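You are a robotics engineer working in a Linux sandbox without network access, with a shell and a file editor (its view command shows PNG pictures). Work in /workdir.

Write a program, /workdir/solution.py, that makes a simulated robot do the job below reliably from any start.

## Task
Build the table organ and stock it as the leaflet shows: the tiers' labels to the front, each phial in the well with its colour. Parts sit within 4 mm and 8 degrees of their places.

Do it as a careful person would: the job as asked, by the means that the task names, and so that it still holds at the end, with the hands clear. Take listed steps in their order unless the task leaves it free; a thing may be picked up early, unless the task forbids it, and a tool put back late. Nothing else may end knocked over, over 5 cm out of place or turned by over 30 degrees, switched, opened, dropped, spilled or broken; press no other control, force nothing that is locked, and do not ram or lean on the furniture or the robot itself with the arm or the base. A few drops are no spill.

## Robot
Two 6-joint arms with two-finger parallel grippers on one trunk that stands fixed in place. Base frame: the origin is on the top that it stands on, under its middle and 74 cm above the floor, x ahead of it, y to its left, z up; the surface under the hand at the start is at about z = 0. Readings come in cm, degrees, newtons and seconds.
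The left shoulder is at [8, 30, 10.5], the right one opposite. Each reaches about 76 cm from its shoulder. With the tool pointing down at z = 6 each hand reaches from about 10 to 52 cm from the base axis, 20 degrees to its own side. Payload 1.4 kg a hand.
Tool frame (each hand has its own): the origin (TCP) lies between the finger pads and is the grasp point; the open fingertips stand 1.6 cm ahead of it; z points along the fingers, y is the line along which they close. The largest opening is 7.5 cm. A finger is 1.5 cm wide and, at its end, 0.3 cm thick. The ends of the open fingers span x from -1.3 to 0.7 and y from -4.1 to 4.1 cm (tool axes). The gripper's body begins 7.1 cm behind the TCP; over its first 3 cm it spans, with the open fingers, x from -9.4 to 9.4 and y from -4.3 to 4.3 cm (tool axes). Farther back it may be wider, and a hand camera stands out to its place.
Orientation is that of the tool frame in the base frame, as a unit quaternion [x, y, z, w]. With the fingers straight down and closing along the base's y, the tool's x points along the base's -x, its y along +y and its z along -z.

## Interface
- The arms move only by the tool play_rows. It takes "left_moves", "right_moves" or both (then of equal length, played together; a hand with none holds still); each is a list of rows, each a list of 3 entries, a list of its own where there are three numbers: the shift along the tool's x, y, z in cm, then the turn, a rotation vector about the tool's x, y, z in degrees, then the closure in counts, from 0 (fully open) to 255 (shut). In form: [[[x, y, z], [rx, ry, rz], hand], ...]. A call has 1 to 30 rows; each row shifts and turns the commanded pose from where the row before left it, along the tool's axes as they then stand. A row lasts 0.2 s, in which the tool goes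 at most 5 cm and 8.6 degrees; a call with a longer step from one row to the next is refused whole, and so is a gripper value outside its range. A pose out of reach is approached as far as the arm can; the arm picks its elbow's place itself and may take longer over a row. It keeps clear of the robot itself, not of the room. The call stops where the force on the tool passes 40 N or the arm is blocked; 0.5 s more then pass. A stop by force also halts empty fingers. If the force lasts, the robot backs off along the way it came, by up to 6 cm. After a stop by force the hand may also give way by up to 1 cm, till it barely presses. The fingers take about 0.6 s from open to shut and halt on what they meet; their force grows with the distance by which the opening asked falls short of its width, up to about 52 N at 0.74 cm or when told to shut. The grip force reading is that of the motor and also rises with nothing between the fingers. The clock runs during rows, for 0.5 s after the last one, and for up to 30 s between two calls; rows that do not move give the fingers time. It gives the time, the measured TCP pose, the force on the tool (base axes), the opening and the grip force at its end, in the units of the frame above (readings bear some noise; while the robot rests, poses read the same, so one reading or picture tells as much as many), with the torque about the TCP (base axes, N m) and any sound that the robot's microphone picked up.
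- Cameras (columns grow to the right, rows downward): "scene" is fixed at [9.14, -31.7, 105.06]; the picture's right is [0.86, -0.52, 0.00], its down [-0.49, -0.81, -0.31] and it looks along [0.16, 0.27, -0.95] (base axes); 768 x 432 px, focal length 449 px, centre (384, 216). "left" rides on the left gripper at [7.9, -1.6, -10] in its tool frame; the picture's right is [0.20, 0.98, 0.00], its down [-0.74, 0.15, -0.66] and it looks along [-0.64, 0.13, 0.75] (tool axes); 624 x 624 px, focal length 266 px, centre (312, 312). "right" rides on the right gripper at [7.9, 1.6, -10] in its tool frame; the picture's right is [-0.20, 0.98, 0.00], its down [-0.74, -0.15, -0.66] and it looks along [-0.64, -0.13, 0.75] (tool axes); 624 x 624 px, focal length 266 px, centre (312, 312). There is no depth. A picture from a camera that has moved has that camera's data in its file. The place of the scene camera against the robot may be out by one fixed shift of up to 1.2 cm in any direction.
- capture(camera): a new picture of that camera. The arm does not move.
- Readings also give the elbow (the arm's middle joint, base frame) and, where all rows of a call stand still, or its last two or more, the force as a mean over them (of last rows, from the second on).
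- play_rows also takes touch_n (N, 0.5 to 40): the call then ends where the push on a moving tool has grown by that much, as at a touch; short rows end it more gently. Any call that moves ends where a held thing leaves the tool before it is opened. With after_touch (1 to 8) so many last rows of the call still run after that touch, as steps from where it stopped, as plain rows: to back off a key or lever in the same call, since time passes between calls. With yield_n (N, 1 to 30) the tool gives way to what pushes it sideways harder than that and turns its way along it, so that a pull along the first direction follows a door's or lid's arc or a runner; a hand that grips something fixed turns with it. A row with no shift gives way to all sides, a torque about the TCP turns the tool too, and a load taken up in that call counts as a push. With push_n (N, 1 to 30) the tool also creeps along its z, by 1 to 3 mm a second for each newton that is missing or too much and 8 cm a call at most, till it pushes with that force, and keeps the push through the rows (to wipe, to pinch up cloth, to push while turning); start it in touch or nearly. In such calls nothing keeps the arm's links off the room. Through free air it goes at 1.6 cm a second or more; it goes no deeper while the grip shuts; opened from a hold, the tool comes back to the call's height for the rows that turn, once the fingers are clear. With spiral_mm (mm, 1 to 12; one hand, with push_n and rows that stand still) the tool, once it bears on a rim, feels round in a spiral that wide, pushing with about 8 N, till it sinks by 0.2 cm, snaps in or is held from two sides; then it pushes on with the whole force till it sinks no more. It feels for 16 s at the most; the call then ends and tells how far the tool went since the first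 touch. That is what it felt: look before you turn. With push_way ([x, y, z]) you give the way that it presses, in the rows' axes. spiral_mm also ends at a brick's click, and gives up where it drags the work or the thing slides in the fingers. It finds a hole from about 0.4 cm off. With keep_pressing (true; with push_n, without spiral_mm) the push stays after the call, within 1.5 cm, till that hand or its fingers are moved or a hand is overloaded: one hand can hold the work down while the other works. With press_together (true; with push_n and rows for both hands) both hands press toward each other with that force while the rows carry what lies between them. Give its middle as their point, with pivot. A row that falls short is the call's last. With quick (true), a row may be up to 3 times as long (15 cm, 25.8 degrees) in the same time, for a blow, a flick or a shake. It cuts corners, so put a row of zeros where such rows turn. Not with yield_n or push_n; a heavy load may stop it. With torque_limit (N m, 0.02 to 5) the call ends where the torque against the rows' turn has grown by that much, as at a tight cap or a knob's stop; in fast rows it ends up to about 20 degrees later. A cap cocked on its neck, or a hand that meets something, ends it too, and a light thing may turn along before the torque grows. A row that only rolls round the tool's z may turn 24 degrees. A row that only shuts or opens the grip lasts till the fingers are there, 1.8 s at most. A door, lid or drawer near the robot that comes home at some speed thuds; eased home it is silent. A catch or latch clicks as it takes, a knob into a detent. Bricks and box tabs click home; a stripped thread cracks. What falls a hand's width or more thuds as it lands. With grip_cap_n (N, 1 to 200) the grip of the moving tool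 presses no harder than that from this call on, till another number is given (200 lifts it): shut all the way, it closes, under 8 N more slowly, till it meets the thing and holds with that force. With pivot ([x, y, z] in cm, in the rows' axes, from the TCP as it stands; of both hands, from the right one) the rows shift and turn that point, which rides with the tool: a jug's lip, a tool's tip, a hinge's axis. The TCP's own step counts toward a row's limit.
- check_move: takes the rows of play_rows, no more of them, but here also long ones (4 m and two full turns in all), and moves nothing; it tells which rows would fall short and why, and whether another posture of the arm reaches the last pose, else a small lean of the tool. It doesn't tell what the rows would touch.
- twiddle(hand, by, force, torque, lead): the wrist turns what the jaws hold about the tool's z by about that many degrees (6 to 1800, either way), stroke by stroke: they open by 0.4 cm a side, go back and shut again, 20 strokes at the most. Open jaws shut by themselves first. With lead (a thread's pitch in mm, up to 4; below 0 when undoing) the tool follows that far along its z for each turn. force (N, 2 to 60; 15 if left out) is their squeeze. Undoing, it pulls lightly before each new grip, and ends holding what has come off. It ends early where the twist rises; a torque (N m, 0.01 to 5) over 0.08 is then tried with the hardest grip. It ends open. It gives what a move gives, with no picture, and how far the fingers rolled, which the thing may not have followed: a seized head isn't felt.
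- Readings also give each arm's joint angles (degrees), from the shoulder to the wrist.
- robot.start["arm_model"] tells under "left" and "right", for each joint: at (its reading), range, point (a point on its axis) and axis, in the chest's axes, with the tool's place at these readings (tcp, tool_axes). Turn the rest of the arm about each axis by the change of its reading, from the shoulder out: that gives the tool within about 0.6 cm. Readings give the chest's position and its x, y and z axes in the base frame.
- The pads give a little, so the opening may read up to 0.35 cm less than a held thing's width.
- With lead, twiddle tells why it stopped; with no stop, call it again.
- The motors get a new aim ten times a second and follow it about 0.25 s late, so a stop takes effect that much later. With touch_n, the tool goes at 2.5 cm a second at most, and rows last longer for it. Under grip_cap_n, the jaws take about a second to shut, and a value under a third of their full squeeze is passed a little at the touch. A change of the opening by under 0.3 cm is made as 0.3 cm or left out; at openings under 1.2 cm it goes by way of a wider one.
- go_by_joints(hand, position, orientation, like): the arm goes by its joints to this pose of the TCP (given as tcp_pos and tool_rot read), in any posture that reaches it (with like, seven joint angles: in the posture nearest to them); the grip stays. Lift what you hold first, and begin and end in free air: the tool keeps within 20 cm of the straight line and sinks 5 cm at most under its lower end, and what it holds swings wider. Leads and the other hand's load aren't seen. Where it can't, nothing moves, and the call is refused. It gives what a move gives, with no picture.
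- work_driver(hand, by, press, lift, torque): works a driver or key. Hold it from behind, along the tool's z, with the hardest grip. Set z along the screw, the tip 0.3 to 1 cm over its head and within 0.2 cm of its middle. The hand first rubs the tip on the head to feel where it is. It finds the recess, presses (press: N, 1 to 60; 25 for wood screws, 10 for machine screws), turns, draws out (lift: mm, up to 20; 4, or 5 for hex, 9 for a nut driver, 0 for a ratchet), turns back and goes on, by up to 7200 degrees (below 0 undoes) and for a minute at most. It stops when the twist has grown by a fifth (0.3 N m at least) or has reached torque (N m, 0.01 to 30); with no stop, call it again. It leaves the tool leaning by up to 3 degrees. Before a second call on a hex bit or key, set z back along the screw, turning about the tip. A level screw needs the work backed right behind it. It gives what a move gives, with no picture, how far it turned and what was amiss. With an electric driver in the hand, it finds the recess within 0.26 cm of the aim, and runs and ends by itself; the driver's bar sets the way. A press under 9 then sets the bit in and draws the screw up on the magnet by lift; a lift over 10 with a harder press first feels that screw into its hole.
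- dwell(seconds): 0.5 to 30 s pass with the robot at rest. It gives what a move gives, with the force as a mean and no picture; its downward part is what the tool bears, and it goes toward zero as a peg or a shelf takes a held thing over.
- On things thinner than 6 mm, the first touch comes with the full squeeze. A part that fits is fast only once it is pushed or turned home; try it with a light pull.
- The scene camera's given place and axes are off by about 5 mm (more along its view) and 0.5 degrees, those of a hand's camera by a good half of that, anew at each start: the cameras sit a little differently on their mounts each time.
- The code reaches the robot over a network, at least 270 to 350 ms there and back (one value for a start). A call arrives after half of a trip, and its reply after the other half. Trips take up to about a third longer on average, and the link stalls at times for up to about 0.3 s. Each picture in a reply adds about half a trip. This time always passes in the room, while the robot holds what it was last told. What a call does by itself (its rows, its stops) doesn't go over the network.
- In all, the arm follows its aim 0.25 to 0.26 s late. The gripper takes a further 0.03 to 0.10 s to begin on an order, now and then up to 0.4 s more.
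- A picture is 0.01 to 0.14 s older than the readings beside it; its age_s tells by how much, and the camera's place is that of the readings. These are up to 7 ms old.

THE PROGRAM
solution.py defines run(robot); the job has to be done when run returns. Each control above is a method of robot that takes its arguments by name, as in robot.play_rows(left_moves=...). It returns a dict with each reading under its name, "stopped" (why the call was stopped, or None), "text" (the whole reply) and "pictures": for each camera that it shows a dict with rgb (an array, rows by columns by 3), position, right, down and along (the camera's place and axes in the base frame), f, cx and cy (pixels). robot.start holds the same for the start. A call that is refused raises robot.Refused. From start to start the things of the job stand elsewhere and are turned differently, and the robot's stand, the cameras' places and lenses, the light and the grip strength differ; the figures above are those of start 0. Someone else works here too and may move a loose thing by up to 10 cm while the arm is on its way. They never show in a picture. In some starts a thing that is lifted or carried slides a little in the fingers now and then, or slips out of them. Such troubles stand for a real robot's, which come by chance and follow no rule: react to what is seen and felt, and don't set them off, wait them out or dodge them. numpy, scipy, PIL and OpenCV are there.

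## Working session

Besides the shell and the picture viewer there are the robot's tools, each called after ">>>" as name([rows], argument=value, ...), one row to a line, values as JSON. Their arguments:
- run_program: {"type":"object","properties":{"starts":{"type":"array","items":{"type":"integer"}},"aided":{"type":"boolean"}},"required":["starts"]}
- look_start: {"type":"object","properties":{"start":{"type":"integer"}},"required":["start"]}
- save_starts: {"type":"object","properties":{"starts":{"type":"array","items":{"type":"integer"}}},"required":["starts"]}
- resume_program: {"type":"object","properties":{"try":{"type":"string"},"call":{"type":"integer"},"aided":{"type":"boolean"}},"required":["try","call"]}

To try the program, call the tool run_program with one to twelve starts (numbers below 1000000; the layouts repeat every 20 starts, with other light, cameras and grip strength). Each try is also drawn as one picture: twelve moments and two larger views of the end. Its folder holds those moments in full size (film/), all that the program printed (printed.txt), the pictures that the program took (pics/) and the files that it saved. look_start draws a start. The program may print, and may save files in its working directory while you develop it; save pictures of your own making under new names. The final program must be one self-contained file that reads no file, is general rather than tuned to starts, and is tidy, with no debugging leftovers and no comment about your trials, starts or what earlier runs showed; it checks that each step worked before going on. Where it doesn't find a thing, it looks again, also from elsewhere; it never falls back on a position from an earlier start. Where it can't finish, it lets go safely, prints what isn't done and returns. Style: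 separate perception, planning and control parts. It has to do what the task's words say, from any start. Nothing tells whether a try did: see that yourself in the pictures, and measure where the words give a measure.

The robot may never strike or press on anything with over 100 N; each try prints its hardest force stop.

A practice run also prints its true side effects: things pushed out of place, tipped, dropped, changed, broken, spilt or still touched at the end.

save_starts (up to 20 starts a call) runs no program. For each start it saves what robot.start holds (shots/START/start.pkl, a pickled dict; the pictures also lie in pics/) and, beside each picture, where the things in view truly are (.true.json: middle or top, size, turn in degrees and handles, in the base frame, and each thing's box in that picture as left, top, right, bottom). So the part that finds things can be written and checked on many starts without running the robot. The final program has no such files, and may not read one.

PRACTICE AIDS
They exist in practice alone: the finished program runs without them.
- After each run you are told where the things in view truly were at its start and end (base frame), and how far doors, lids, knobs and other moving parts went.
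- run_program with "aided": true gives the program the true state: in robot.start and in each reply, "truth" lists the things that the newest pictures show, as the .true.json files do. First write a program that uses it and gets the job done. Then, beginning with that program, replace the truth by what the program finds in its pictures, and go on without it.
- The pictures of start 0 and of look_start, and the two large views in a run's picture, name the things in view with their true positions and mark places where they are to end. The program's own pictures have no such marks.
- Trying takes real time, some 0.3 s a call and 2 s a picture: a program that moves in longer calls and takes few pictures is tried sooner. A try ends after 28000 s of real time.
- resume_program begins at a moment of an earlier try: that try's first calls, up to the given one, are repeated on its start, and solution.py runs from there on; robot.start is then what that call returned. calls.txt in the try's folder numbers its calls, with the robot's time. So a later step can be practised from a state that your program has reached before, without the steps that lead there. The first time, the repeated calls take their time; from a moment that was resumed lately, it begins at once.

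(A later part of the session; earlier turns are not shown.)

```bash
cd /workdir; cat src/dev_log.py src/c_world.py src/d_search.py
```

```text
import pickle, time as _time  #DEV
np.set_printoptions(suppress=True,precision=2,linewidth=250,legacy='1.25')  #DEV
DEV=dict(log=None,n=0,t=0,t0=_time.time())  #DEV
def log(*a):  #DEV
    if DEV['log'] is None: DEV['log']=open('log.txt','w')  #DEV
    print(f"{DEV['n']:3d}",*a,file=DEV['log'],flush=True)  #DEV
def record(reply,arm,rows,options):  #DEV
    DEV['n']+=1;DEV['t']=reply['t']  #DEV
    with open('calls.pkl','ab') as f: pickle.dump(dict(n=DEV['n'],arm=arm.name,rows=rows,options=options,reply={k:v for k,v in reply.items() if k!='pictures'}),f)  #DEV
    if reply['stopped'] and 'as much as was asked' not in reply['stopped']: log('  STOP',reply['stopped'][:200])  #DEV
    for l in reply.get('text','').splitlines():  #DEV
        if any(k in l for k in('sound','thud','click','heard')): log('  SOUND',l[:150])  #DEV
def record_look(driver,picture,before):  #DEV
    DEV['n']+=1;DEV['cap']=DEV.get('cap',0)+1;w=driver.world;e=twist_between(before,picture.camera);q=getattr(picture,'quality',{})  #DEV
    log('  look',picture.arm.name[0],e[:3],np.degrees(e[3:]),len(picture.matched),' '.join(f"{t.name[:4]}:{v*100:.0f}/{picture.counts[t]}{'!'*int(t.missed)}" for t,v in q.items() if v<.55-.1*(t.name=='board') or t.holder))  #DEV
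    with open('looks.pkl','ab') as f: pickle.dump(dict(other=picture.arm.other.joints,mount=picture.arm.mount,n=DEV['n'],cap=DEV['cap'],arm=picture.arm.name,camera=picture.camera,width=picture.arm.width,joints=picture.arm.joints,errors=picture.arm.errors.copy(),poses={t.name:t.pose for t in w.known()},held=[t.name for t in w.known() if t.holder],quality={t.name:(v,picture.counts[t]) for t,v in q.items()}),f)  #DEV
def dev_save(job):  #DEV
    w=job.world;pickle.dump(dict(start={a.name:(a.size,a.focal,a.centre) for a in w.arms},cov=w.cov,arms=[(a.errors,a.mount,a.seen_at,job.driver.closure[a]) for a in w.arms],things={n:{k:v for k,v in vars(t).items() if k not in('shape','holder')} for n,t in w.things.items()}),open(f"state_{DEV['n']+DEV.get('n0',0)}.pkl",'wb'))  #DEV
    if globals().get('DEV_STOP') and DEV['n']>=DEV_STOP:  #DEV
        for t in w.known(): log('  at',t.name,carry(t.pose,t.shape.middle[None])[0],round(np.degrees(np.arctan2(t.pose[1,0],t.pose[0,0]))),round(t.pose[2,2],2),t.label_votes)  #DEV
        raise SystemExit  #DEV
def dev_load(job):  #DEV
    if 'DEV_STATE' not in globals(): return False  #DEV
    s=pickle.loads(DEV_STATE);w=job.world;w.cov=s['cov'];DEV['n0']=DEV_N  #DEV
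    for a,v in zip(w.arms,s['arms']): a.errors,a.mount,a.seen_at,job.driver.closure[a]=v  #DEV
    for n,v in s['things'].items(): vars(w[n]).update(v)  #DEV
    return True  #DEV
# ======================================================================================
# Perception: what is believed about the arms and the things
# ======================================================================================

BASE, JOINTS, SAG, MOUNT, SLACK = (slice(6 * i, 6 * i + 6) for i in range(5))
STANDING = spread((0.25, 0.25, 0.02), (0.15, 0.15, 1.5))    # doubt about a thing just found on a top
TUMBLED = spread(0.25, 2.5)                                 # and about one that may lean on something
SLID = spread((0.25, 0.03, 0.25), (0.6, 3, 0.6))            # and about one that has slid between the fingers
MATCHED = 0.5       # the share of a part's edges that has to be found where they should be


class Arm:
    """One arm: its readings, and the errors by which the hand lies off them."""

    def __init__(self, name, start, slot):
        self.name = name
        self.sign = -1 if name == "left" else 1
        self.linkage = Linkage(self.sign)
        self.slots = slice(slot, slot + 30)
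        self.errors = np.zeros(30)
        self.errors[BASE] = spread((0.1, -0.15 * self.sign, -0.1), (0, -0.9, 0))
        self.errors[JOINTS] = (-0.15, 0.25, 0.35, -0.25, -1.3, 0)
        self.errors[SAG] = (0, 0.33, -0.16, 1.14, 4.4, 0.1)
        self.load = self.other = None
        self.read(start)
        self.seen_at = self.joints
        if name not in start.get("pictures", {}): start = pickle.loads(DEV_STATE)['start']; view = start[name]; self.size, self.focal, self.centre = view; return  #DEV
        view = start["pictures"][name]
        self.size = np.array(view["rgb"].shape[1::-1])
        self.focal, self.centre = view["f"], np.array([view["cx"], view["cy"]]) - 0.5
        axes = np.transpose([view["right"], view["down"], view["along"]])
        self.mount = inverse(self.reading) @ frame(axes, view["position"])

    SLACK_SPREAD = np.array([0.04, 0.05, 0.05, 0.1, 0.1, 0.12])
    PRIOR = np.r_[spread(0.3, 0.3), 0.3, 0.4, 0.4, 0.7, 0.7, 2.5,
                  0.01, 0.15, 0.15, 0.4, 1.0, 0.3, spread(0.3, 0.25), SLACK_SPREAD]

    def read(self, reply):
        rotation = Rotation.from_quat(reply[self.name + "_tool_rot"]).as_matrix()
        self.reading = frame(rotation, reply[self.name + "_tcp_pos"])
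        self.joints = self.linkage.backward(self.reading)
        self.width = reply[self.name + "_gripper_width"]
        self.force = np.array(reply[self.name + "_ft_force"])

    def tool(self, joints=None, errors=None):
        """Where the tool truly is at these joint readings."""
        joints = self.joints if joints is None else joints
        errors = self.errors if errors is None else errors
        sag = errors[..., SAG] * self.linkage.gravity_levers(joints)
        foot = shift(*self.linkage.foot)
        return (nudge(foot, errors[..., BASE]) @ inverse(foot)
                @ self.linkage.forward(joints + errors[..., JOINTS] + errors[..., SLACK] + sag))

    def camera(self, errors=None):
        errors = self.errors if errors is None else errors
        return self.tool(errors=errors) @ nudge(self.mount, errors[..., MOUNT])

    def joints_for(self, tool, rounds=3):
        """The joint readings at which the tool truly has this pose."""
        joints = self.linkage.backward(tool)
        for _ in range(rounds):
            aim = self.linkage.forward(joints) @ inverse(self.tool(joints)) @ tool
            joints = self.linkage.backward(aim)
        return joints

    def reading_for(self, tool):
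        return self.linkage.forward(self.joints_for(tool))


class Thing:
    def __init__(self, name, slot):
        self.name, self.shape = name, KIT[name]
        self.slots = slice(slot, slot + 6)
        self.local = None       # pose in the base frame, or in the tool frame while it is held
        self.holder = None
        self.missed = False     # the last good view of its place didn't show it
        self.false_alarms = 0   # how often it was missed, and then found in its old place
        self.fell_at = None     # where it slipped out of a hand, till it is found again
        self.seated = False
        self.label_votes = 0    # a tier: views that bear out which face has the label
        self.cap_misses = []    # a phial: how unlike each colour its cap was, view by view

    @property
    def pose(self):
        return self.holder.tool() @ self.local if self.holder else self.local

    @property
    def paints(self):
        return np.array([COLOURS[self.name] if paint == "own" else paint for paint in self.shape.paints])


# ======================================================================================
# Perception: finding things
# ======================================================================================

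BEARINGS = unit(RANDOM.normal(size=(400, 3)))
FOUND = 0.78        # the rating that a pose needs


def in_work_area(points, extra=0):
    """Which points are in front of the robot and near enough to an arm."""
    ahead, aside = points[:, X] - 6, abs(points[:, Y]) - 30
    return (ahead > 2) & (aside < 35) & (np.hypot(ahead, aside) < 59 + extra)


@lru_cache(maxsize=None)
def aspects(shape):
    """For each bearing from the part: edge samples, their tangents and spots that show from there."""
    def some(shown, count):
        shown = np.flatnonzero(shown) if shown.any() else np.arange(len(shown))
        return shown[((np.arange(count) + 0.5) * len(shown) / count).astype(int)]

    rows = []
    for eye in shape.middle + 30 * BEARINGS:
        points, tangents = shape.edges_from(eye)
        edges = some(~shape.hides(eye, points), 20 + int(4 * shape.radius))
        rows.append((points[edges], tangents[edges], some(~shape.hides(eye, shape.spots), 14)))
    return [np.array(column) for column in zip(*rows)]


class Search:
    """Looks for one thing in several pictures at once, by trying poses."""

    def __init__(self, world, thing, pictures):
        self.world, self.thing, self.shape, self.pictures = world, thing, thing.shape, pictures
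        self.others = [other for other in world.known() if other is not thing and not other.missed]
        names, self.paint_of = np.unique(thing.paints, return_inverse=True)
        self.edges = {picture: self.unexplained(picture) for picture in pictures}
        self.paints = {picture: np.array([picture.paint_map(name) for name in names]) * self.edges[picture].free
                       for picture in pictures}

    def unexplained(self, picture):
        """The picture's edges, but for those of the known things and the leaflet's print."""
        cells, normals = [np.zeros((2, 0), int)], [np.zeros((0, 2))]
        free = picture.free.astype(np.uint8)
        for other in self.others:
            if other.shape is LEAFLET:
                sheet = carry(other.pose, LEAFLET.points)
                sheet = picture.project(sheet[carry(inverse(picture.camera), sheet)[:, Z] > 2])
                if len(sheet):
                    cv2.fillConvexPoly(free, cv2.convexHull(sheet.astype(np.int32)), 0)
            if other not in picture.explained:
                points, tangents = picture.edge_samples(other.shape, other.pose, 2)
                points, tangents = carry(other.pose, points), tangents @ other.pose[:3, :3].T
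                seen = self.world.visible(picture, points)
                picture.explained[other] = (picture.cells(picture.project(points[seen])),
                                            picture.normals(points[seen], tangents[seen]))
            cells.append(picture.explained[other][0])
            normals.append(picture.explained[other][1])
        return picture.edges.without(np.hstack(cells), np.vstack(normals), free > 0)

    def stances(self, count, tumbled):
        """Random attitudes and heights: at rest on the table, the board or the plinth, or any at all."""
        rests = np.array(self.shape.rests)
        rests = rests[RANDOM.integers(len(rests), size=count) * (RANDOM.random(count) < 0.6)]
        heights = RANDOM.choice((0, BOARD_TOP, BOARD_TOP, BOARD_TOP + PLINTH_TOP), count)
        if tumbled:
            lean = RANDOM.choice((0, 0.1, 0.5), (count, 1)) * RANDOM.normal(size=(count, 6)) * [0, 0, 0, 1, 1, 0]
            rests = self.shape.grounded(nudge(rests, lean))
            heights = np.where(RANDOM.random(count) < 0.3, RANDOM.uniform(0, 12, count), heights)
        return shift(z=heights) @ turn(Z, RANDOM.uniform(0, 360, count)) @ rests

    def guesses(self, poses):
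        """Slides each pose sideways till one of its spots lies on a pixel of that spot's paint."""
        found = []
        for picture, some in zip(self.pictures, np.array_split(poses, len(self.pictures))):
            spots = RANDOM.integers(len(self.paint_of), size=len(some))
            pixels = np.zeros((len(some), 2))
            busy = self.edges[picture].blurred(8).max(0) / 255
            for paint, likeness in enumerate(self.paints[picture]):
                sums = np.cumsum((likeness * busy) ** 2)
                drawn = self.paint_of[spots] == paint
                cells = np.searchsorted(sums, sums[-1] * RANDOM.random(drawn.sum()))
                pixels[drawn] = np.transpose(np.unravel_index(cells, likeness.shape)[::-1])
            rays = np.c_[(pixels - picture.centre) / picture.focal, np.ones(len(some))] @ picture.camera[:3, :3].T
            offsets = carry(some, self.shape.spots[spots, None])[:, 0] - picture.camera[:3, 3]
            slides = rays * offsets[:, Z:] / np.minimum(rays[:, Z:], -0.01) - offsets
            found.append(shift(*slides.T[:2]) @ some)
        return np.concatenate(found)

    def rough(self, poses, reach=None):
        """Scores by the paints, and with a reach by the edges too, as if nothing stood in the way."""
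        points, tangents, spots = aspects(self.shape)
        back, paint, edge = inverse(poses), np.array([[0], [0.5]]), np.array([[0], [0.5]])
        for picture in self.pictures:
            cameras, free = back @ picture.camera, self.edges[picture].free
            bearing = (np.float32(cameras[:, :3, 3] - self.shape.middle) @ np.float32(BEARINGS.T)).argmax(1)
            cells = picture.cells(picture.project(self.shape.spots[spots[bearing]], cameras))
            likeness = self.paints[picture][(self.paint_of[spots[bearing]], *cells)] / 255
            paint = paint + [likeness.mean(1), free[cells].mean(1)]
            if reach:
                normals = picture.normals(points[bearing], tangents[bearing], cameras)
                cells = picture.cells(picture.project(points[bearing], cameras))
                edge = edge + [self.edges[picture].near(cells, normals, reach).mean(1), free[cells].mean(1)]
        return edge[0] / edge[1] + 0.6 * paint[0] / paint[1]

    def possible(self, poses):
        """Which poses keep the part in the work area, and out of the table and of the known things."""
        inside = in_work_area(carry(poses, self.shape.middle[None])[:, 0], 18 * (self.shape is LEAFLET))
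        if self.others:
            space = Space([(other.shape, other.pose) for other in self.others])
            inside[inside] = space.gap(poses[inside], np.c_[self.shape.core, 0 * self.shape.core[:, 0]]) > 0
        return inside

    def distinct(self, poses, scores, count, apart):
        """The best poses, with none close to a better one."""
        corners = np.sort(carry(poses, self.shape.corners), 1)
        corners = corners.mean(1, keepdims=True) if self.shape.round else corners
        left, chosen = np.argsort(-scores), []
        while len(left) and len(chosen) < count:
            chosen.append(left[0])
            left = left[(abs(corners[left] - corners[left[0]]).max((1, 2)) > apart)
                        | (poses[left, :3, Z] @ poses[left[0], :3, Z] < 0.9)]
        return poses[chosen]

    def jitter(self, poses, scale):
        """Random neighbours; they turn about the part's middle."""
        middle = shift(*self.shape.middle)
        return nudge(poses @ middle, scale * RANDOM.normal(size=poses.shape[:-2] + (6,))) @ inverse(middle)

    def climb(self, poses, scale, count, rate):
        """Moves each pose to the best of its neighbours."""
        tried = self.jitter(np.repeat(poses[:, None], count, 1), scale * (np.arange(count) > 0)[:, None])
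        scores = rate(tried.reshape(-1, 4, 4)).reshape(-1, count)
        return tried[np.arange(len(poses)), scores.argmax(1)], scores.max(1)

    def rater(self, pose):
        """A function that rates the edges and paints at poses near this one, by what shows of it."""
        shown = []
        for picture in self.pictures:
            points, tangents = picture.edge_samples(self.shape, pose, 5)
            both = np.vstack([points, self.shape.spots])
            seen = self.world.visible(picture, carry(pose, both), self.thing)
            seen &= self.edges[picture].free[picture.cells(picture.project(carry(pose, both)))]
            seen &= ~self.shape.hides((inverse(pose) @ picture.camera)[:3, 3], both)
            edges, spots = np.split(seen, [len(points)])
            normals = picture.normals(points[edges], tangents[edges], inverse(pose) @ picture.camera)
            shown.append((picture, points[edges], normals, np.flatnonzero(spots)))

        def rate(poses, reach):
            edge, paint = 0, 0
            for picture, points, normals, spots in shown:
                cameras = inverse(poses) @ picture.camera
                edge += self.edges[picture].near(picture.cells(picture.project(points, cameras)),
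                                                 normals, reach).sum(-1)
                cells = picture.cells(picture.project(self.shape.spots[spots], cameras))
                paint += self.paints[picture][(self.paint_of[spots], *cells)].sum(-1) / 255
            return (edge / (sum(len(each[1]) for each in shown) + 2 * self.shape.radius),
                    paint / (sum(len(each[3]) for each in shown) + 2))
        return rate

    def best(self, tumbled, seeds=(), rating=FOUND):
        """The pose that fits best, or None if none fits well."""
        shape = self.shape
        scale = spread(1, 60 / shape.radius) * (0.6 if tumbled else np.array([1, 1, 0, 0, 0, 1]))
        poses = self.guesses(self.stances((20000 if shape.round else 60000) * (1 + tumbled), tumbled))
        poses = poses[self.possible(poses)]
        if not len(poses):
            return None
        poses = poses[np.argsort(-self.rough(poses))[:8000 * (1 + tumbled)]]
        poses = np.array([*self.distinct(poses, self.rough(poses, 8), 120, 1.5), *seeds])
        for step, reach, kept in ((0.7, 8, 80), (0.5, 8, 50), (0.4, 4, 30), (0.25, 4, 15), (0.2, 4, 6)):
            for _ in range(1 + 2 * tumbled):
                poses, scores = self.climb(poses, step * scale, 30, lambda some: self.rough(some, reach))
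            poses = self.distinct(poses, (scores + self.upright(poses)) * self.possible(poses), kept, 0.7)
        best = (rating, None)
        tried = []  #DEV
        for pose in poses:
            for steps in (((0.3, 4), (0.2, 4), (0.15, 2)), ((0.1, 2), (0.07, 2), (0.05, 2))) * (1 + tumbled):
                rate = self.rater(pose)
                for step, reach in steps:
                    pose = self.climb(pose[None], step * scale, 60,
                                      lambda some: np.dot((1, 0.4), rate(some, reach)))[0][0]
            edge, paint = rate(pose, 2)
            tried.append((round(edge + 0.4 * paint, 2), round(edge, 2), carry(pose, shape.middle[None])[0], round(np.degrees(np.arctan2(pose[1, 0], pose[0, 0]))), round(pose[2, 2], 2)))  #DEV
            if edge > 0.55 and edge + 0.4 * paint > rating and self.possible(pose[None])[0]:
                best = max(best, (edge + 0.4 * paint + self.upright(pose), pose), key=lambda each: each[0])
        log("  search", self.thing.name, "FOUND" if best[1] is not None else "none", int(tumbled), *max(tried, key=lambda t: t[0]))  #DEV
        return best[1]

    @staticmethod
    def upright(poses):
        """A bonus for standing the right way up."""
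        return 0.1 * (poses[..., Z, Z] > 0.8)


def anchor(world, picture):
    """Looks for the plinth; if it shows, it tells where the board is and how the camera is turned."""
    plinth, board = world["plinth"], world["board"]
    seen = Search(world, plinth, [picture]).best(True)
    if seen is None or seen[Z, Z] < 0.98:
        return
    level = shift(*seen[:2, 3], BOARD_TOP) @ turn(Z, np.degrees(np.arctan2(seen[1, 0], seen[0, 0])))
    world.put(plinth, level, spread((4, 4, 0.02), (0.15, 0.15, 8)))
    world.put(board, level, np.zeros(6))
    world.rewrite(board.slots, world.own_rows(plinth.slots), spread((0.15, 0.15, 0.01), (0.03, 0.03, 0.3)))
    world.assume(world.relative_rows(picture, [plinth]), twist_between(level, seen), spread(0.4, 1))
    world.observe(picture)


def locate(world, thing, pictures, tumbled, rating):
    """Searches the pictures for a missing thing, and puts it where it is found."""
    seeds = [world["board"].pose @ rack for rack in thing.shape.racks] + [thing.pose] * thing.missed
    layout = world.layout()
    if thing.name in CARRIERS and all(name in layout for name in CARRIERS[thing.name]):
        seeds.append(seat_of(layout, thing.name).pose)
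    pose = Search(world, thing, pictures).best(tumbled, seeds, rating)
    if pose is None:
        return
    if thing.missed:
        pose = nearest_twin(thing.shape, pose, thing.pose)
        moved = length(carry(pose, thing.shape.corners) - carry(thing.pose, thing.shape.corners)).max()
        thing.false_alarms = (thing.false_alarms + 1) * (moved < 0.6)
        if moved < 0.3:
            thing.missed = False
            return
    world.put(thing, pose, TUMBLED if tumbled or thing.missed else STANDING)
    for picture in pictures:
        picture.explained.pop(thing, None)
        world.read_colours(picture, thing)
    world.sort_phials()
```

```bash
cd /workdir; cat src/d_perception.py | head -c 29000
```

```text
class View:
    """A hand camera at a pose, and the part of its picture that the hand leaves free."""

    def __init__(self, arm):
        self.arm, self.camera = arm, arm.camera()
        self.size, self.focal, self.centre = arm.size, arm.focal, arm.centre
        self.other_hand = arm.other.tool()
        covered = np.zeros(self.size[::-1], np.uint8)
        lens = nudge(arm.mount, arm.errors[MOUNT])
        balls = hand_balls(arm.width, arm.sign)
        fingers = balls[balls[:, 3] == 0, :3]
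        for way in (-1, 1):
            for piece in (fingers[:, Z] > -1.5, fingers[:, Z] < -1.3):
                outline = self.project(fingers[piece & (way * fingers[:, Y] >= 0)], lens)
                cv2.fillConvexPoly(covered, cv2.convexHull(outline.astype(np.int32)), 1)
        covered[int(self.project(np.array([[0.6, 0, -6.2]]), lens)[0, 1]):] = 1
        self.free = cv2.dilate(covered, np.ones((11, 11), np.uint8)) == 0
        self.free[:3] = self.free[-3:] = self.free[:, :3] = self.free[:, -3:] = False

    def project(self, points, camera=None):
        seen = carry(inverse(self.camera if camera is None else camera), points)
        return self.centre + self.focal * seen[..., :2] / np.maximum(seen[..., 2:], 0.3)

    def cells(self, pixels):
        """Row and column indices; what is outside of the picture lands on its border."""
        cells = np.clip(pixels + 0.5, 0, self.size - 1).astype(int)
        return cells[..., 1], cells[..., 0]

    def normals(self, points, tangents, camera=None):
        along = self.project(points + 0.02 * tangents, camera) - self.project(points, camera)
        return unit(along)[..., ::-1] * [1, -1]

    def edge_samples(self, shape, pose, spacing=4):
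        """The shape's edge samples, thinned to lie about so many pixels apart."""
        camera = inverse(pose) @ self.camera
        points, tangents = shape.edges_from(camera[:3, 3])
        apart = length(self.project(points + STEP * tangents, camera) - self.project(points, camera))
        kept = np.arange(len(points)) * 0.618034 % 1 < apart / spacing
        return points[kept], tangents[kept]

    def outline_of(self, shape, pose):
        """The edge samples that would show if nothing else were in the way."""
        points = self.edge_samples(shape, pose)[0]
        return points[~shape.hides((inverse(pose) @ self.camera)[:3, 3], points)]


def tone_of(rgb):
    """Colours in the terms of PAINTS."""
    return np.log(rgb + 25) @ np.float32([[1 / 3, 1, 0], [1 / 3, -1, -1], [1 / 3, 0, 1]])


def paint_miss(tones, name):
    """How unlike the paint the tones are, in standard deviations; gloss and shade may pale or deepen it."""
    brightness, hue = PAINTS[name][0], np.float32(PAINTS[name][1:])
    depth = np.clip(tones[..., 1:] @ hue / (hue @ hue), 0.7, 1.2)
    return np.hypot((tones[..., 0] - brightness) / 0.4, length(tones[..., 1:] - depth[..., None] * hue) / 0.1)


class EdgeField:
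    """For eight directions: how much of an edge lies at or near each pixel."""

    def __init__(self, sharp, free):
        self.maps, self.free = {0: sharp * free}, free

    def blurred(self, reach):
        if reach not in self.maps:
            disc = cv2.getStructuringElement(cv2.MORPH_ELLIPSE, (reach + 1, reach + 1))
            self.maps[reach] = np.array([cv2.GaussianBlur(cv2.dilate(sharp, disc), (0, 0), reach / 2)
                                         for sharp in self.maps[0]]) * self.free
        return self.maps[reach]

    def near(self, cells, normals, reach):
        return self.blurred(reach)[(self.direction(normals), *cells)] / 255

    def without(self, cells, normals, free):
        """The field with these edges rubbed out."""
        known = np.zeros_like(self.maps[0])
        for aside in (-1, 0, 1):
            known[((self.direction(normals) + aside) % 8, *cells)] = 1
        disc = cv2.getStructuringElement(cv2.MORPH_ELLIPSE, (5, 5))
        return EdgeField(self.maps[0] >> 2 * np.array([cv2.dilate(each, disc) for each in known]), free)

    @staticmethod
    def direction(normals):
        return np.rint(np.arctan2(normals[..., 1], normals[..., 0]) * 8 / np.pi).astype(int) % 8


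class Picture(View):
    """A picture taken by a hand camera, with the edges and paints in it."""

    def __init__(self, rgb, arm):
        super().__init__(arm)
        self.rgb = cv2.GaussianBlur(rgb.astype(np.float32), (0, 0), 0.6)
        self.tones = tone_of(self.rgb)
        self.paint_maps, self.explained, self.matched = {}, {}, {}

    @cached_property
    def edges(self):
        levels = cv2.GaussianBlur(np.log(self.rgb + 25), (0, 0), 0.7)
        gx, gy = cv2.Sobel(levels, -1, 1, 0) / 8, cv2.Sobel(levels, -1, 0, 1) / 8
        xx, xy, yy = (gx * gx).sum(2), (gx * gy).sum(2), (gy * gy).sum(2)
        slopes = [np.sqrt(abs(xx * c * c + 2 * xy * c * s + yy * s * s))
                  for c, s in np.float32([(np.cos(a), np.sin(a)) for a in np.arange(8) * np.pi / 8])]
        maps = [np.tanh(np.maximum(slopes[i] - 1.5 * slopes[i - 4] - 0.004, 0) / 0.04) for i in range(8)]
        return EdgeField((255 * np.array(maps)).astype(np.uint8), self.free)

    def paint_map(self, name):
        if name not in self.paint_maps:
            likeness = np.exp(-0.5 * paint_miss(self.tones, name) ** 2)
            self.paint_maps[name] = (255 * likeness).astype(np.uint8)
        return self.paint_maps[name]

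    def seek(self, pose, root, points, tangents):
        """Twists of the pose that bring the edge samples, which ride on it, onto edges; best first.

        The twists that are tried spread as the root times a normal variable.
        """
        pixels = self.project(points)
        _, patch, crowd = np.unique(pixels // 40, axis=0, return_inverse=True, return_counts=True)
        chosen = np.argsort(RANDOM.random(len(points)) * crowd[patch.ravel()])[:250]
        normals, points = self.normals(points[chosen], tangents[chosen]), carry(inverse(pose), points[chosen])

        def moved(draws):
            return self.project(points, inverse(nudge(pose, draws @ root.T)) @ self.camera)

        def rate(draws, reach):
            cells = self.cells(moved(draws))
            return (self.edges.near(cells, normals, reach).mean(1) / (self.free[cells].mean(1) + 0.1)
                    - 0.001 * length(draws) ** 2)

        axes = np.eye(root.shape[1])
        slopes = (moved(0.01 * axes) - pixels[chosen]).reshape(len(axes), -1) / 0.01
        metric = slopes @ slopes.T / len(points)
        blur = np.sqrt(np.trace(metric))
        if blur < 1.5:
            return np.zeros((1, 6))
        draws = 1.6 * RANDOM.normal(size=(int(np.clip(2 * blur ** 3, 300, 10000)), len(axes)))
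        for reach, kept in [(8, 150), (8, 80)] * bool(blur > 6) + [(4, 40), (4, 16), (2, 8), (2, 4)]:
            whiten = np.linalg.cholesky(metric / reach ** 2 + axes)
            draws = draws[best_apart(draws @ whiten, rate(draws, reach), kept, 1.5)]
            near = np.repeat(draws, 1200 // kept, 0)
            draws = np.vstack([draws, near + 0.4 * RANDOM.normal(size=near.shape) @ np.linalg.inv(whiten)])
        return draws[best_apart(draws @ whiten, rate(draws, 2), 4 if blur > 6 else 1, 3)] @ root.T

    def edges_across(self, pixels, normals, reach):
        """Offsets and strengths of the five strongest edges along each normal."""
        offsets = np.arange(-reach - 1, reach + 1.01, 0.5)
        profile = 0
        for aside in (-1, 0, 1):
            at = (pixels + aside * normals[:, ::-1] * [1, -1])[:, None] + offsets[:, None] * normals[:, None]
            profile = profile + cv2.remap(self.rgb, at.astype(np.float32), None, cv2.INTER_LINEAR,
                                          borderMode=cv2.BORDER_REPLICATE) / 3
        slope = length(profile[:, 2:] - profile[:, :-2])
        before, here, after = slope[:, :-2], slope[:, 1:-1], slope[:, 2:]
        peak = (here >= before) & (here > after)
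        places = offsets[2:-2] + peak * 0.25 * (before - after) / np.minimum(before - 2 * here + after, -1e-6)
        contrast = here / (length(profile[:, 2:-2]) + 40)
        strength = peak * contrast ** 2 / (contrast ** 2 + 0.06 ** 2)
        strongest = np.argsort(-strength, 1)[:, :5]
        return np.take_along_axis(places, strongest, 1), np.take_along_axis(strength, strongest, 1)


class EdgeMatch:
    """The picture's edges near a part's visible edge samples."""

    def __init__(self, picture, pose, points, tangents, reach):
        points, tangents = carry(pose, points), tangents @ pose[:3, :3].T
        pixels, normals = picture.project(points), picture.normals(points, tangents)
        depth = carry(inverse(picture.camera), points)[:, Z:]
        slope = np.c_[picture.focal * normals, -(normals * (pixels - picture.centre)).sum(1)] / depth
        slope = slope @ picture.camera[:3, :3].T
        self.jacobian = np.c_[slope, np.cross(points - pose[:3, 3], slope)]
        self.model_error = 0.02 * picture.focal / depth[:, 0]
        self.places, self.strengths = picture.edges_across(pixels, normals, reach)

    def weigh(self, twist, tolerance):
        """Where the edges lie once the part has moved by the twist, and how sure each is."""
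        miss = (self.places - (self.jacobian @ twist)[:, None]) / np.hypot(tolerance, self.model_error)[:, None]
        weights = self.strengths * np.exp(-0.5 * miss ** 2)
        total = weights.sum(1)
        return (weights * self.places).sum(1) / (total + 1e-9), total / (total + 0.25)


def best_apart(places, scores, count, apart):
    """The indices of the best scores, leaving out those whose places are close to a better one's."""
    left, chosen = np.argsort(-scores), []
    while len(left) and len(chosen) < count:
        chosen.append(left[0])
        left = left[abs(places[left] - places[left[0]]).max(1) > apart]
    return chosen


def bears_out(thing, points, found):
    """Whether enough of a thing's edge samples were found, in each of its thirds as well."""
    if thing.shape in (BOARD, LEAFLET):
        return found.mean() > MATCHED - 0.1
    along = np.ptp(thing.shape.corners, axis=0).argmax()
    third = np.digitize(points[:, along], np.linspace(*np.sort(thing.shape.corners[:, along])[[0, -1]], 4)[1:3])
    worst = ((np.bincount(third, found) + 8) / (np.bincount(third) + 12)).min()
    needed = MATCHED - 0.05 * min(thing.false_alarms, 3)
    return found.mean() > needed + 0.07 * thing.missed and worst > needed - 0.08


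def label_line(face, z):
    """Points along a tier's front (-1) or back (1) face."""
    return np.array([(2.33 * face, y, z) for y in np.arange(-7.5, 7.6, 0.25)])


def transport(source, target):
    """Turns a twist about one point into the same motion about another."""
    matrix = np.eye(6)
    matrix[:3, 3:] = np.cross(np.eye(3), target - source).T
    return matrix


def both_axes(rotation):
    return np.kron(np.eye(2), rotation[:3, :3])


class Fit(namedtuple("Fit", "change cov found")):
    """A change of the states, their covariance after it, and how surely each edge sample was found."""

    @property
    def quality(self):
        found = np.concatenate(list(self.found.values()))
        return found.sum() / (len(found) + 4)


class World:
    """The arms and the things, with the joint uncertainty of all of them."""

    EDGE_BIAS = spread(0.02, 0.12)      # what one picture can't tell about a part's pose

    def __init__(self, start):
        self.arms = [Arm("left", start, 0), Arm("right", start, 30)]
        self.arms[0].other, self.arms[1].other = self.arms[::-1]
        self.things = {name: Thing(name, 60 + 6 * i) for i, name in enumerate(KIT)}
        self.cov = np.diag(np.r_[Arm.PRIOR, Arm.PRIOR, np.zeros(6 * len(KIT))] ** 2)

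    def __getitem__(self, name):
        return self.things[name]

    def known(self):
        return [thing for thing in self.things.values() if thing.local is not None]

    def missing(self):
        return [thing for thing in self.things.values() if thing.local is None or thing.missed]

    def layout(self):
        """The poses of the known things that no hand holds, by name."""
        return {thing.name: thing.pose for thing in self.known() if not thing.holder}

    def rename(self, things, names):
        """Swaps the names among things that are alike."""
        for thing, name in zip(things, names):
            thing.name, self.things[name] = name, thing

    def rewrite(self, slots, rows, noise):
        """Makes these states the linear function of all states that rows gives, plus noise."""
        change = np.eye(len(self.cov))
        change[slots] = rows
        self.cov = change @ self.cov @ change.T
        self.cov[slots, slots] += np.diag(np.square(noise))

    def own_rows(self, slots):
        return np.eye(len(self.cov))[slots]

    def arm_rows(self, arm, camera):
        """The pose of the arm's camera or tool, and its twist as a function of the states."""
        probes = arm.errors + 1e-4 * np.vstack([np.zeros(30), np.eye(30)])
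        poses = arm.camera(probes) if camera else arm.tool(errors=probes)
        return poses[0], twist_between(poses[0], poses[1:]).T / 1e-4 @ self.own_rows(arm.slots)

    def thing_rows(self, thing):
        if not thing.holder:
            return self.own_rows(thing.slots)
        tool, rows = self.arm_rows(thing.holder, False)
        return (transport(tool[:3, 3], thing.pose[:3, 3]) @ rows
                + both_axes(tool) @ self.own_rows(thing.slots))

    def age(self, arm):
        """The slack of a joint is drawn anew as the joint turns."""
        kept = np.exp(-abs(arm.joints - arm.seen_at) / 12 - 0.01)
        slots = slice(arm.slots.start + SLACK.start, arm.slots.stop)
        self.rewrite(slots, kept[:, None] * self.own_rows(slots), Arm.SLACK_SPREAD * np.sqrt(1 - kept ** 2))
        arm.errors[SLACK] *= kept
        arm.seen_at = arm.joints

    def put(self, thing, pose, doubt):
        """Starts a thing afresh at this pose."""
        thing.local = inverse(thing.holder.tool()) @ pose if thing.holder else pose
        thing.missed, thing.fell_at, thing.seated, thing.label_votes = False, None, False, 0
        self.rewrite(thing.slots, 0, doubt)

    def loosen(self, thing, doubt):
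        """The thing may have moved by this much; a held one turns about the grip."""
        lever = transport(np.zeros(3), thing.local[:3, 3]) if thing.holder else np.eye(6)
        self.cov[thing.slots, thing.slots] += lever @ np.diag(doubt ** 2) @ lever.T

    def jolt(self, things, doubt):
        """The things may have been pushed about as one."""
        levers = sum(self.own_rows(thing.slots).T @ transport(things[0].pose[:3, 3], thing.pose[:3, 3])
                     for thing in things)
        self.cov += levers @ np.diag(doubt ** 2) @ levers.T

    def correct(self, change):
        for arm in self.arms:
            arm.errors += change[arm.slots]
        for thing in self.known():
            thing.local = nudge(thing.local, change[thing.slots])

    def assume(self, rows, values, doubt):
        """Takes in that rows times the states' errors has these values."""
        gain = self.cov @ rows.T @ np.linalg.inv(rows @ self.cov @ rows.T + np.diag(np.square(doubt)))
        self.correct(gain @ values)
        self.cov -= gain @ rows @ self.cov

    def attach(self, thing, arm, held):
        """The fingers have shut on the thing, and drawn it into the plane of the pose held."""
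        self.age(arm)
        tool, rows = self.arm_rows(arm, False)
        rows = self.own_rows(thing.slots) - transport(tool[:3, 3], thing.pose[:3, 3]) @ rows
        self.rewrite(thing.slots, both_axes(tool).T @ rows, np.zeros(6))
        thing.local, thing.holder, arm.load = inverse(tool) @ thing.pose, arm, thing
        thing.seated, thing.false_alarms = False, 0
        self.loosen(thing, spread((0.04, 0.5, 0.04), (3, 0.4, 3)))
        drawn = [1, 3, 5]
        about_grip = transport(thing.local[:3, 3], np.zeros(3))[drawn]
        self.assume(about_grip @ self.own_rows(thing.slots),
                    about_grip @ twist_between(thing.local, held), spread(0.08, 0.6)[drawn])

    def detach(self, thing, doubt):
        arm = thing.holder
        self.age(arm)
        self.rewrite(thing.slots, self.thing_rows(thing), doubt)
        thing.local, thing.holder, arm.load = thing.pose, None, None

    def lose(self, thing):
        """The thing has fallen out of the hand."""
        thing.fell_at = carry(thing.pose, thing.shape.middle[None])[0]
        thing.holder.load = thing.holder = thing.local = None

    def visible(self, view, points, without=None):
        """Which points are in view, and hidden neither by a hand nor by a known thing."""
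        seen = view.free[view.cells(view.project(points))]
        solids = [(thing.shape, thing.pose) for thing in self.known() if thing is not without]
        for shape, pose in solids + [(IDLE_HAND, view.other_hand)]:
            if seen.any():
                back = inverse(pose)
                seen[seen] = ~shape.hides((back @ view.camera)[:3, 3], carry(back, points[seen]))
        return seen

    def samples(self, view, thing):
        pose = thing.pose
        points, tangents = view.edge_samples(thing.shape, pose)
        seen = self.visible(view, carry(pose, points))
        return points[seen], tangents[seen]

    def relative_rows(self, picture, things):
        """The things' twists as the camera sees them, as a function of the states."""
        camera, rows = self.arm_rows(picture.arm, True)
        return np.vstack([self.thing_rows(thing) - transport(camera[:3, 3], thing.pose[:3, 3]) @ rows
                          for thing in things])

    def align(self, picture, samples):
        """First guesses of the states' errors, from a search over the camera's likely poses."""
        anchor = max(samples, key=lambda thing: len(samples[thing][0]))
        rows = self.relative_rows(picture, [anchor])
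        doubt = rows @ self.cov @ rows.T + np.diag(self.EDGE_BIAS ** 2)
        points = np.vstack([carry(thing.pose, samples[thing][0]) for thing in samples])
        tangents = np.vstack([samples[thing][1] @ thing.pose[:3, :3].T for thing in samples])
        twists = picture.seek(anchor.pose, np.linalg.cholesky(doubt), points, tangents)
        return twists @ np.linalg.solve(doubt, rows @ self.cov)

    def fit(self, picture, samples, change):
        """Fits the things' edges, starting from a change of the states."""
        things = list(samples)
        rows = self.relative_rows(picture, things)
        doubt = rows @ self.cov @ rows.T + np.diag(np.tile(self.EDGE_BIAS ** 2, len(things)))
        twists = rows @ change
        poses = [thing.pose for thing in things]
        blocks = [slice(6 * i, 6 * i + 6) for i in range(len(things))]
        for tolerances in ((3, 3, 2.3, 2.3, 1.7, 1.7, 1.3), (1.3, 1, 1, 0.8, 0.8, 0.8)):
            begin = twists
            matches = [EdgeMatch(picture, nudge(pose, begin[block]), *samples[thing], 2 * tolerances[0] + 2)
                       for thing, pose, block in zip(things, poses, blocks)]
            for tolerance in tolerances:
                information, pull, found = np.zeros(doubt.shape), np.zeros(len(doubt)), {}
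                for thing, match, block in zip(things, matches, blocks):
                    places, weights = match.weigh((twists - begin)[block], tolerance)
                    weighted = match.jacobian.T * weights / (1 + match.model_error ** 2)
                    information[block, block] = weighted @ match.jacobian
                    pull[block] = weighted @ (places + match.jacobian @ begin[block])
                    found[thing] = weights
                solved = np.linalg.inv(np.eye(len(doubt)) + information @ doubt)
                twists = doubt @ solved @ pull
        gain = self.cov @ rows.T @ solved
        return Fit(gain @ pull, self.cov - gain @ information @ rows @ self.cov, found)

    def take_in(self, picture, fit, samples):
        self.correct(fit.change)
        self.cov = (fit.cov + fit.cov.T) / 2
        picture.camera = picture.arm.camera()
        picture.matched.update({thing: fit.found[thing].mean() for thing in samples})

    def slides(self, picture, thing):
        """Poses (tool frame) to which a held thing may have slid or turned between the fingers."""
        tool, pose = thing.holder.tool(), thing.pose
        across = tool[:3, Y]
        down = across[Z] * across - [0, 0, 1]
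        ways = [np.r_[down, 0, 0, 0], np.r_[0.25 * np.cross(across, unit(down)), 0, 0, 0], np.r_[0, 0, 0, 0.1 * across]]
        root = transport((tool @ [0, 0, 1, 1])[:3], pose[:3, 3]) @ np.transpose(ways)
        points, tangents = picture.edge_samples(thing.shape, pose)
        shown = ~thing.shape.hides((inverse(pose) @ picture.camera)[:3, 3], points)
        shown &= carry(inverse(picture.camera) @ pose, points)[:, Z] > 2
        shown &= (abs(picture.project(carry(pose, points)) - picture.centre) < 0.6 * picture.size).all(1)
        if shown.sum() < 12:
            return []
        twists = picture.seek(pose, root, carry(pose, points[shown]), tangents[shown] @ pose[:3, :3].T)
        return inverse(tool) @ nudge(pose, twists)

    def follow(self, picture, thing):
        """Fits a held thing: where it was, or where it has slid if that fits clearly better."""
        held, before, options = thing.local, self.cov, []
        tool, expected = thing.holder.tool(), len(self.samples(picture, thing)[0])
        for local in [held, held.copy(), *self.slides(picture, thing)]:
            thing.local, self.cov = local, before.copy()
            if local is not held:
                self.loosen(thing, SLID)
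            samples = {thing: self.samples(picture, thing)}
            count = len(samples[thing][0])
            if count >= 12:
                fit = self.fit(picture, samples, np.zeros(len(before)))
                corners = thing.shape.corners
                moved = carry(tool @ nudge(local, fit.change[thing.slots]), corners) - carry(tool @ held, corners)
                unlikely = 0.012 + 0.012 * length(moved).max() + 0.1 * max(moved[:, Z].mean() - 0.3, 0)
                rating = 0.45 + (fit.quality - 0.45) * min(count / max(expected, 1), 1)
                options.append((rating - unlikely * (local is not held), local, fit, samples))
        thing.local, self.cov = held, before
        if options:
            rating, local, fit, samples = max(options, key=lambda option: option[0])
            picture.quality[thing], picture.counts[thing] = fit.quality, len(samples[thing][0])  #DEV
            if rating > MATCHED:
                thing.local = local
                self.take_in(picture, fit, samples)
                if local is not held: log("  SLID", thing.name, round(options[0][0], 2), round(fit.quality, 2), twist_between(thing.holder.tool() @ held, thing.pose) * [1, 1, 1, 57, 57, 57])  #DEV

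    def refit(self, picture, thing, seen, quality):
        """Tries whether a thing that fits only this well has just shifted or leant a little; returns whether."""
        before, samples = self.cov.copy(), {thing: seen}
        self.loosen(thing, TUMBLED)
        fit = max((self.fit(picture, samples, guess) for guess in self.align(picture, samples)),
                  key=lambda each: each.quality)
        log("  refit", thing.name, round(quality, 2), round(fit.quality, 2), fit.change[thing.slots] * [1, 1, 1, 57, 57, 57])  #DEV
        if fit.quality > max(MATCHED, quality) + 0.1 and bears_out(thing, seen[0], fit.found[thing]):
            self.take_in(picture, fit, samples)
            return True
        self.cov = before
        return False

    def compare(self, picture):
        """Fits the things that stand about, and notes which of them aren't where they were."""
        samples = {thing: self.samples(picture, thing) for thing in self.known() if not thing.holder}
        samples = {thing: seen for thing, seen in samples.items() if len(seen[0]) >= 12}
        picture.counts.update({thing: len(seen[0]) for thing, seen in samples.items()})  #DEV
        if not samples:
            return
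        fits = [self.fit(picture, samples, guess) for guess in self.align(picture, samples)]
        fit = max(fits, key=lambda each: each.quality)
        if len(fits) > 1:
            fit = self.fit(picture, samples, fit.change)
        picture.quality.update({thing: found.mean() for thing, found in fit.found.items()})  #DEV
        picture.raw = (fit, samples)  #DEV
        if len(fits) > 1 and fit.quality < MATCHED - 0.05:
            return
        found = fit.found
        matched = {thing: seen for thing, seen in samples.items() if bears_out(thing, seen[0], found[thing])}
        if matched:
            self.take_in(picture, fit if len(matched) == len(samples) else self.fit(picture, matched, fit.change), matched)
        for thing, seen in samples.items():
            if thing.shape not in (BOARD, LEAFLET) and len(seen[0]) >= 45:
                if len(seen[0]) > 0.5 * len(picture.outline_of(thing.shape, thing.pose)):
                    thing.missed = not (thing in matched or self.refit(picture, thing, seen, found[thing].mean()))

    def observe(self, picture):
        """Takes a picture in, and notes in it which things it bore out."""
        arm = picture.arm
        self.age(arm)
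        picture.camera = arm.camera()
        picture.counts, picture.quality = {}, {}  #DEV
        if arm.load:
            self.follow(picture, arm.load)
        self.compare(picture)
        if arm.other.load:
            self.follow(picture, arm.other.load)
        for thing in picture.matched:
            self.read_colours(picture, thing)

    def read_colours(self, picture, thing):
        if thing.shape is TIER:
            self.read_label(picture, thing)
        elif thing.shape is PHIAL and not thing.holder:
            cap = carry(thing.pose, PHIAL.spots[np.array(PHIAL.paints) == "own"])
            tones = picture.tones[picture.cells(picture.project(cap[self.visible(picture, cap)]))]
            if len(tones) >= 8:
                thing.cap_misses.append([np.minimum(paint_miss(tones, COLOURS[name]), 4).mean() for name in WELLS])

    def read_label(self, picture, tier):
        """The label makes one long face ripple in colour; turns the tier round if that is its back."""
        for face in (-1, 1):
            low, middle, high = (carry(tier.pose, label_line(face, z)) for z in (0.35, 0.85, 1.35))
            height = (picture.project(high) - picture.project(low)) * picture.normals(middle, tier.pose[:3, Y])
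            seen = self.visible(picture, low) & self.visible(picture, high) & (abs(height.sum(1)) > 4)
            if seen.mean() > 0.5:
                tones = picture.tones[picture.cells(picture.project(middle[seen]))]
                ripple = np.percentile(length(tones[3:] - tones[:-3]), 70)
                vote = int(ripple > 0.11) - int(ripple < 0.07)
                tier.label_votes = min(tier.label_votes - face * vote, 3)
        if tier.label_votes < 0:
            tier.local, tier.label_votes = tier.local @ turn(Z, 180), -tier.label_votes

    def sort_phials(self):
        """Gives the phials that are still loose the names that suit their caps best."""
        loose = [self[name] for name in WELLS if not self[name].seated]
        columns = [list(WELLS).index(thing.name) for thing in loose]
        misses = [np.mean(thing.cap_misses or np.zeros((1, len(WELLS))), 0)[columns] for thing in loose]
        if loose:
            self.rename(loose, [loose[i].name for i in linear_sum_assignment(misses)[1]])

    def sight_fingers(self, picture):
        """Finds how the camera sits on its mount, from the outline of the open fingers."""
        arm, outline = picture.arm, finger_outline(picture.arm.width)
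        twist, doubt = np.zeros(6), np.diag(spread(0.3, 0.25) ** 2)
        picture.camera = lens = nudge(arm.mount, arm.errors[MOUNT])
        for tolerance in (6, 5, 4, 3, 2, 1.5, 1, 1, 0.8):
            match = EdgeMatch(picture, nudge(np.eye(4), twist), outline.points[::2], outline.tangents[::2],
                              2 * tolerance + 2)
            begin = twist
            for _ in range(3):
                places, weights = match.weigh(twist - begin, tolerance)
                weighted = match.jacobian.T * weights
                twist = np.linalg.solve(weighted @ match.jacobian + np.linalg.inv(doubt),
                                        weighted @ (places + match.jacobian @ begin))
        if weights.mean() > MATCHED:
            rows = -transport(lens[:3, 3], np.zeros(3)) @ self.own_rows(arm.slots)[MOUNT]
            self.assume(rows[:3], twist[:3], np.full(3, 0.06))
        picture.camera = arm.camera()
        log("fingers", arm.name, round(weights.mean(), 2), twist[:3])  #DEV
```

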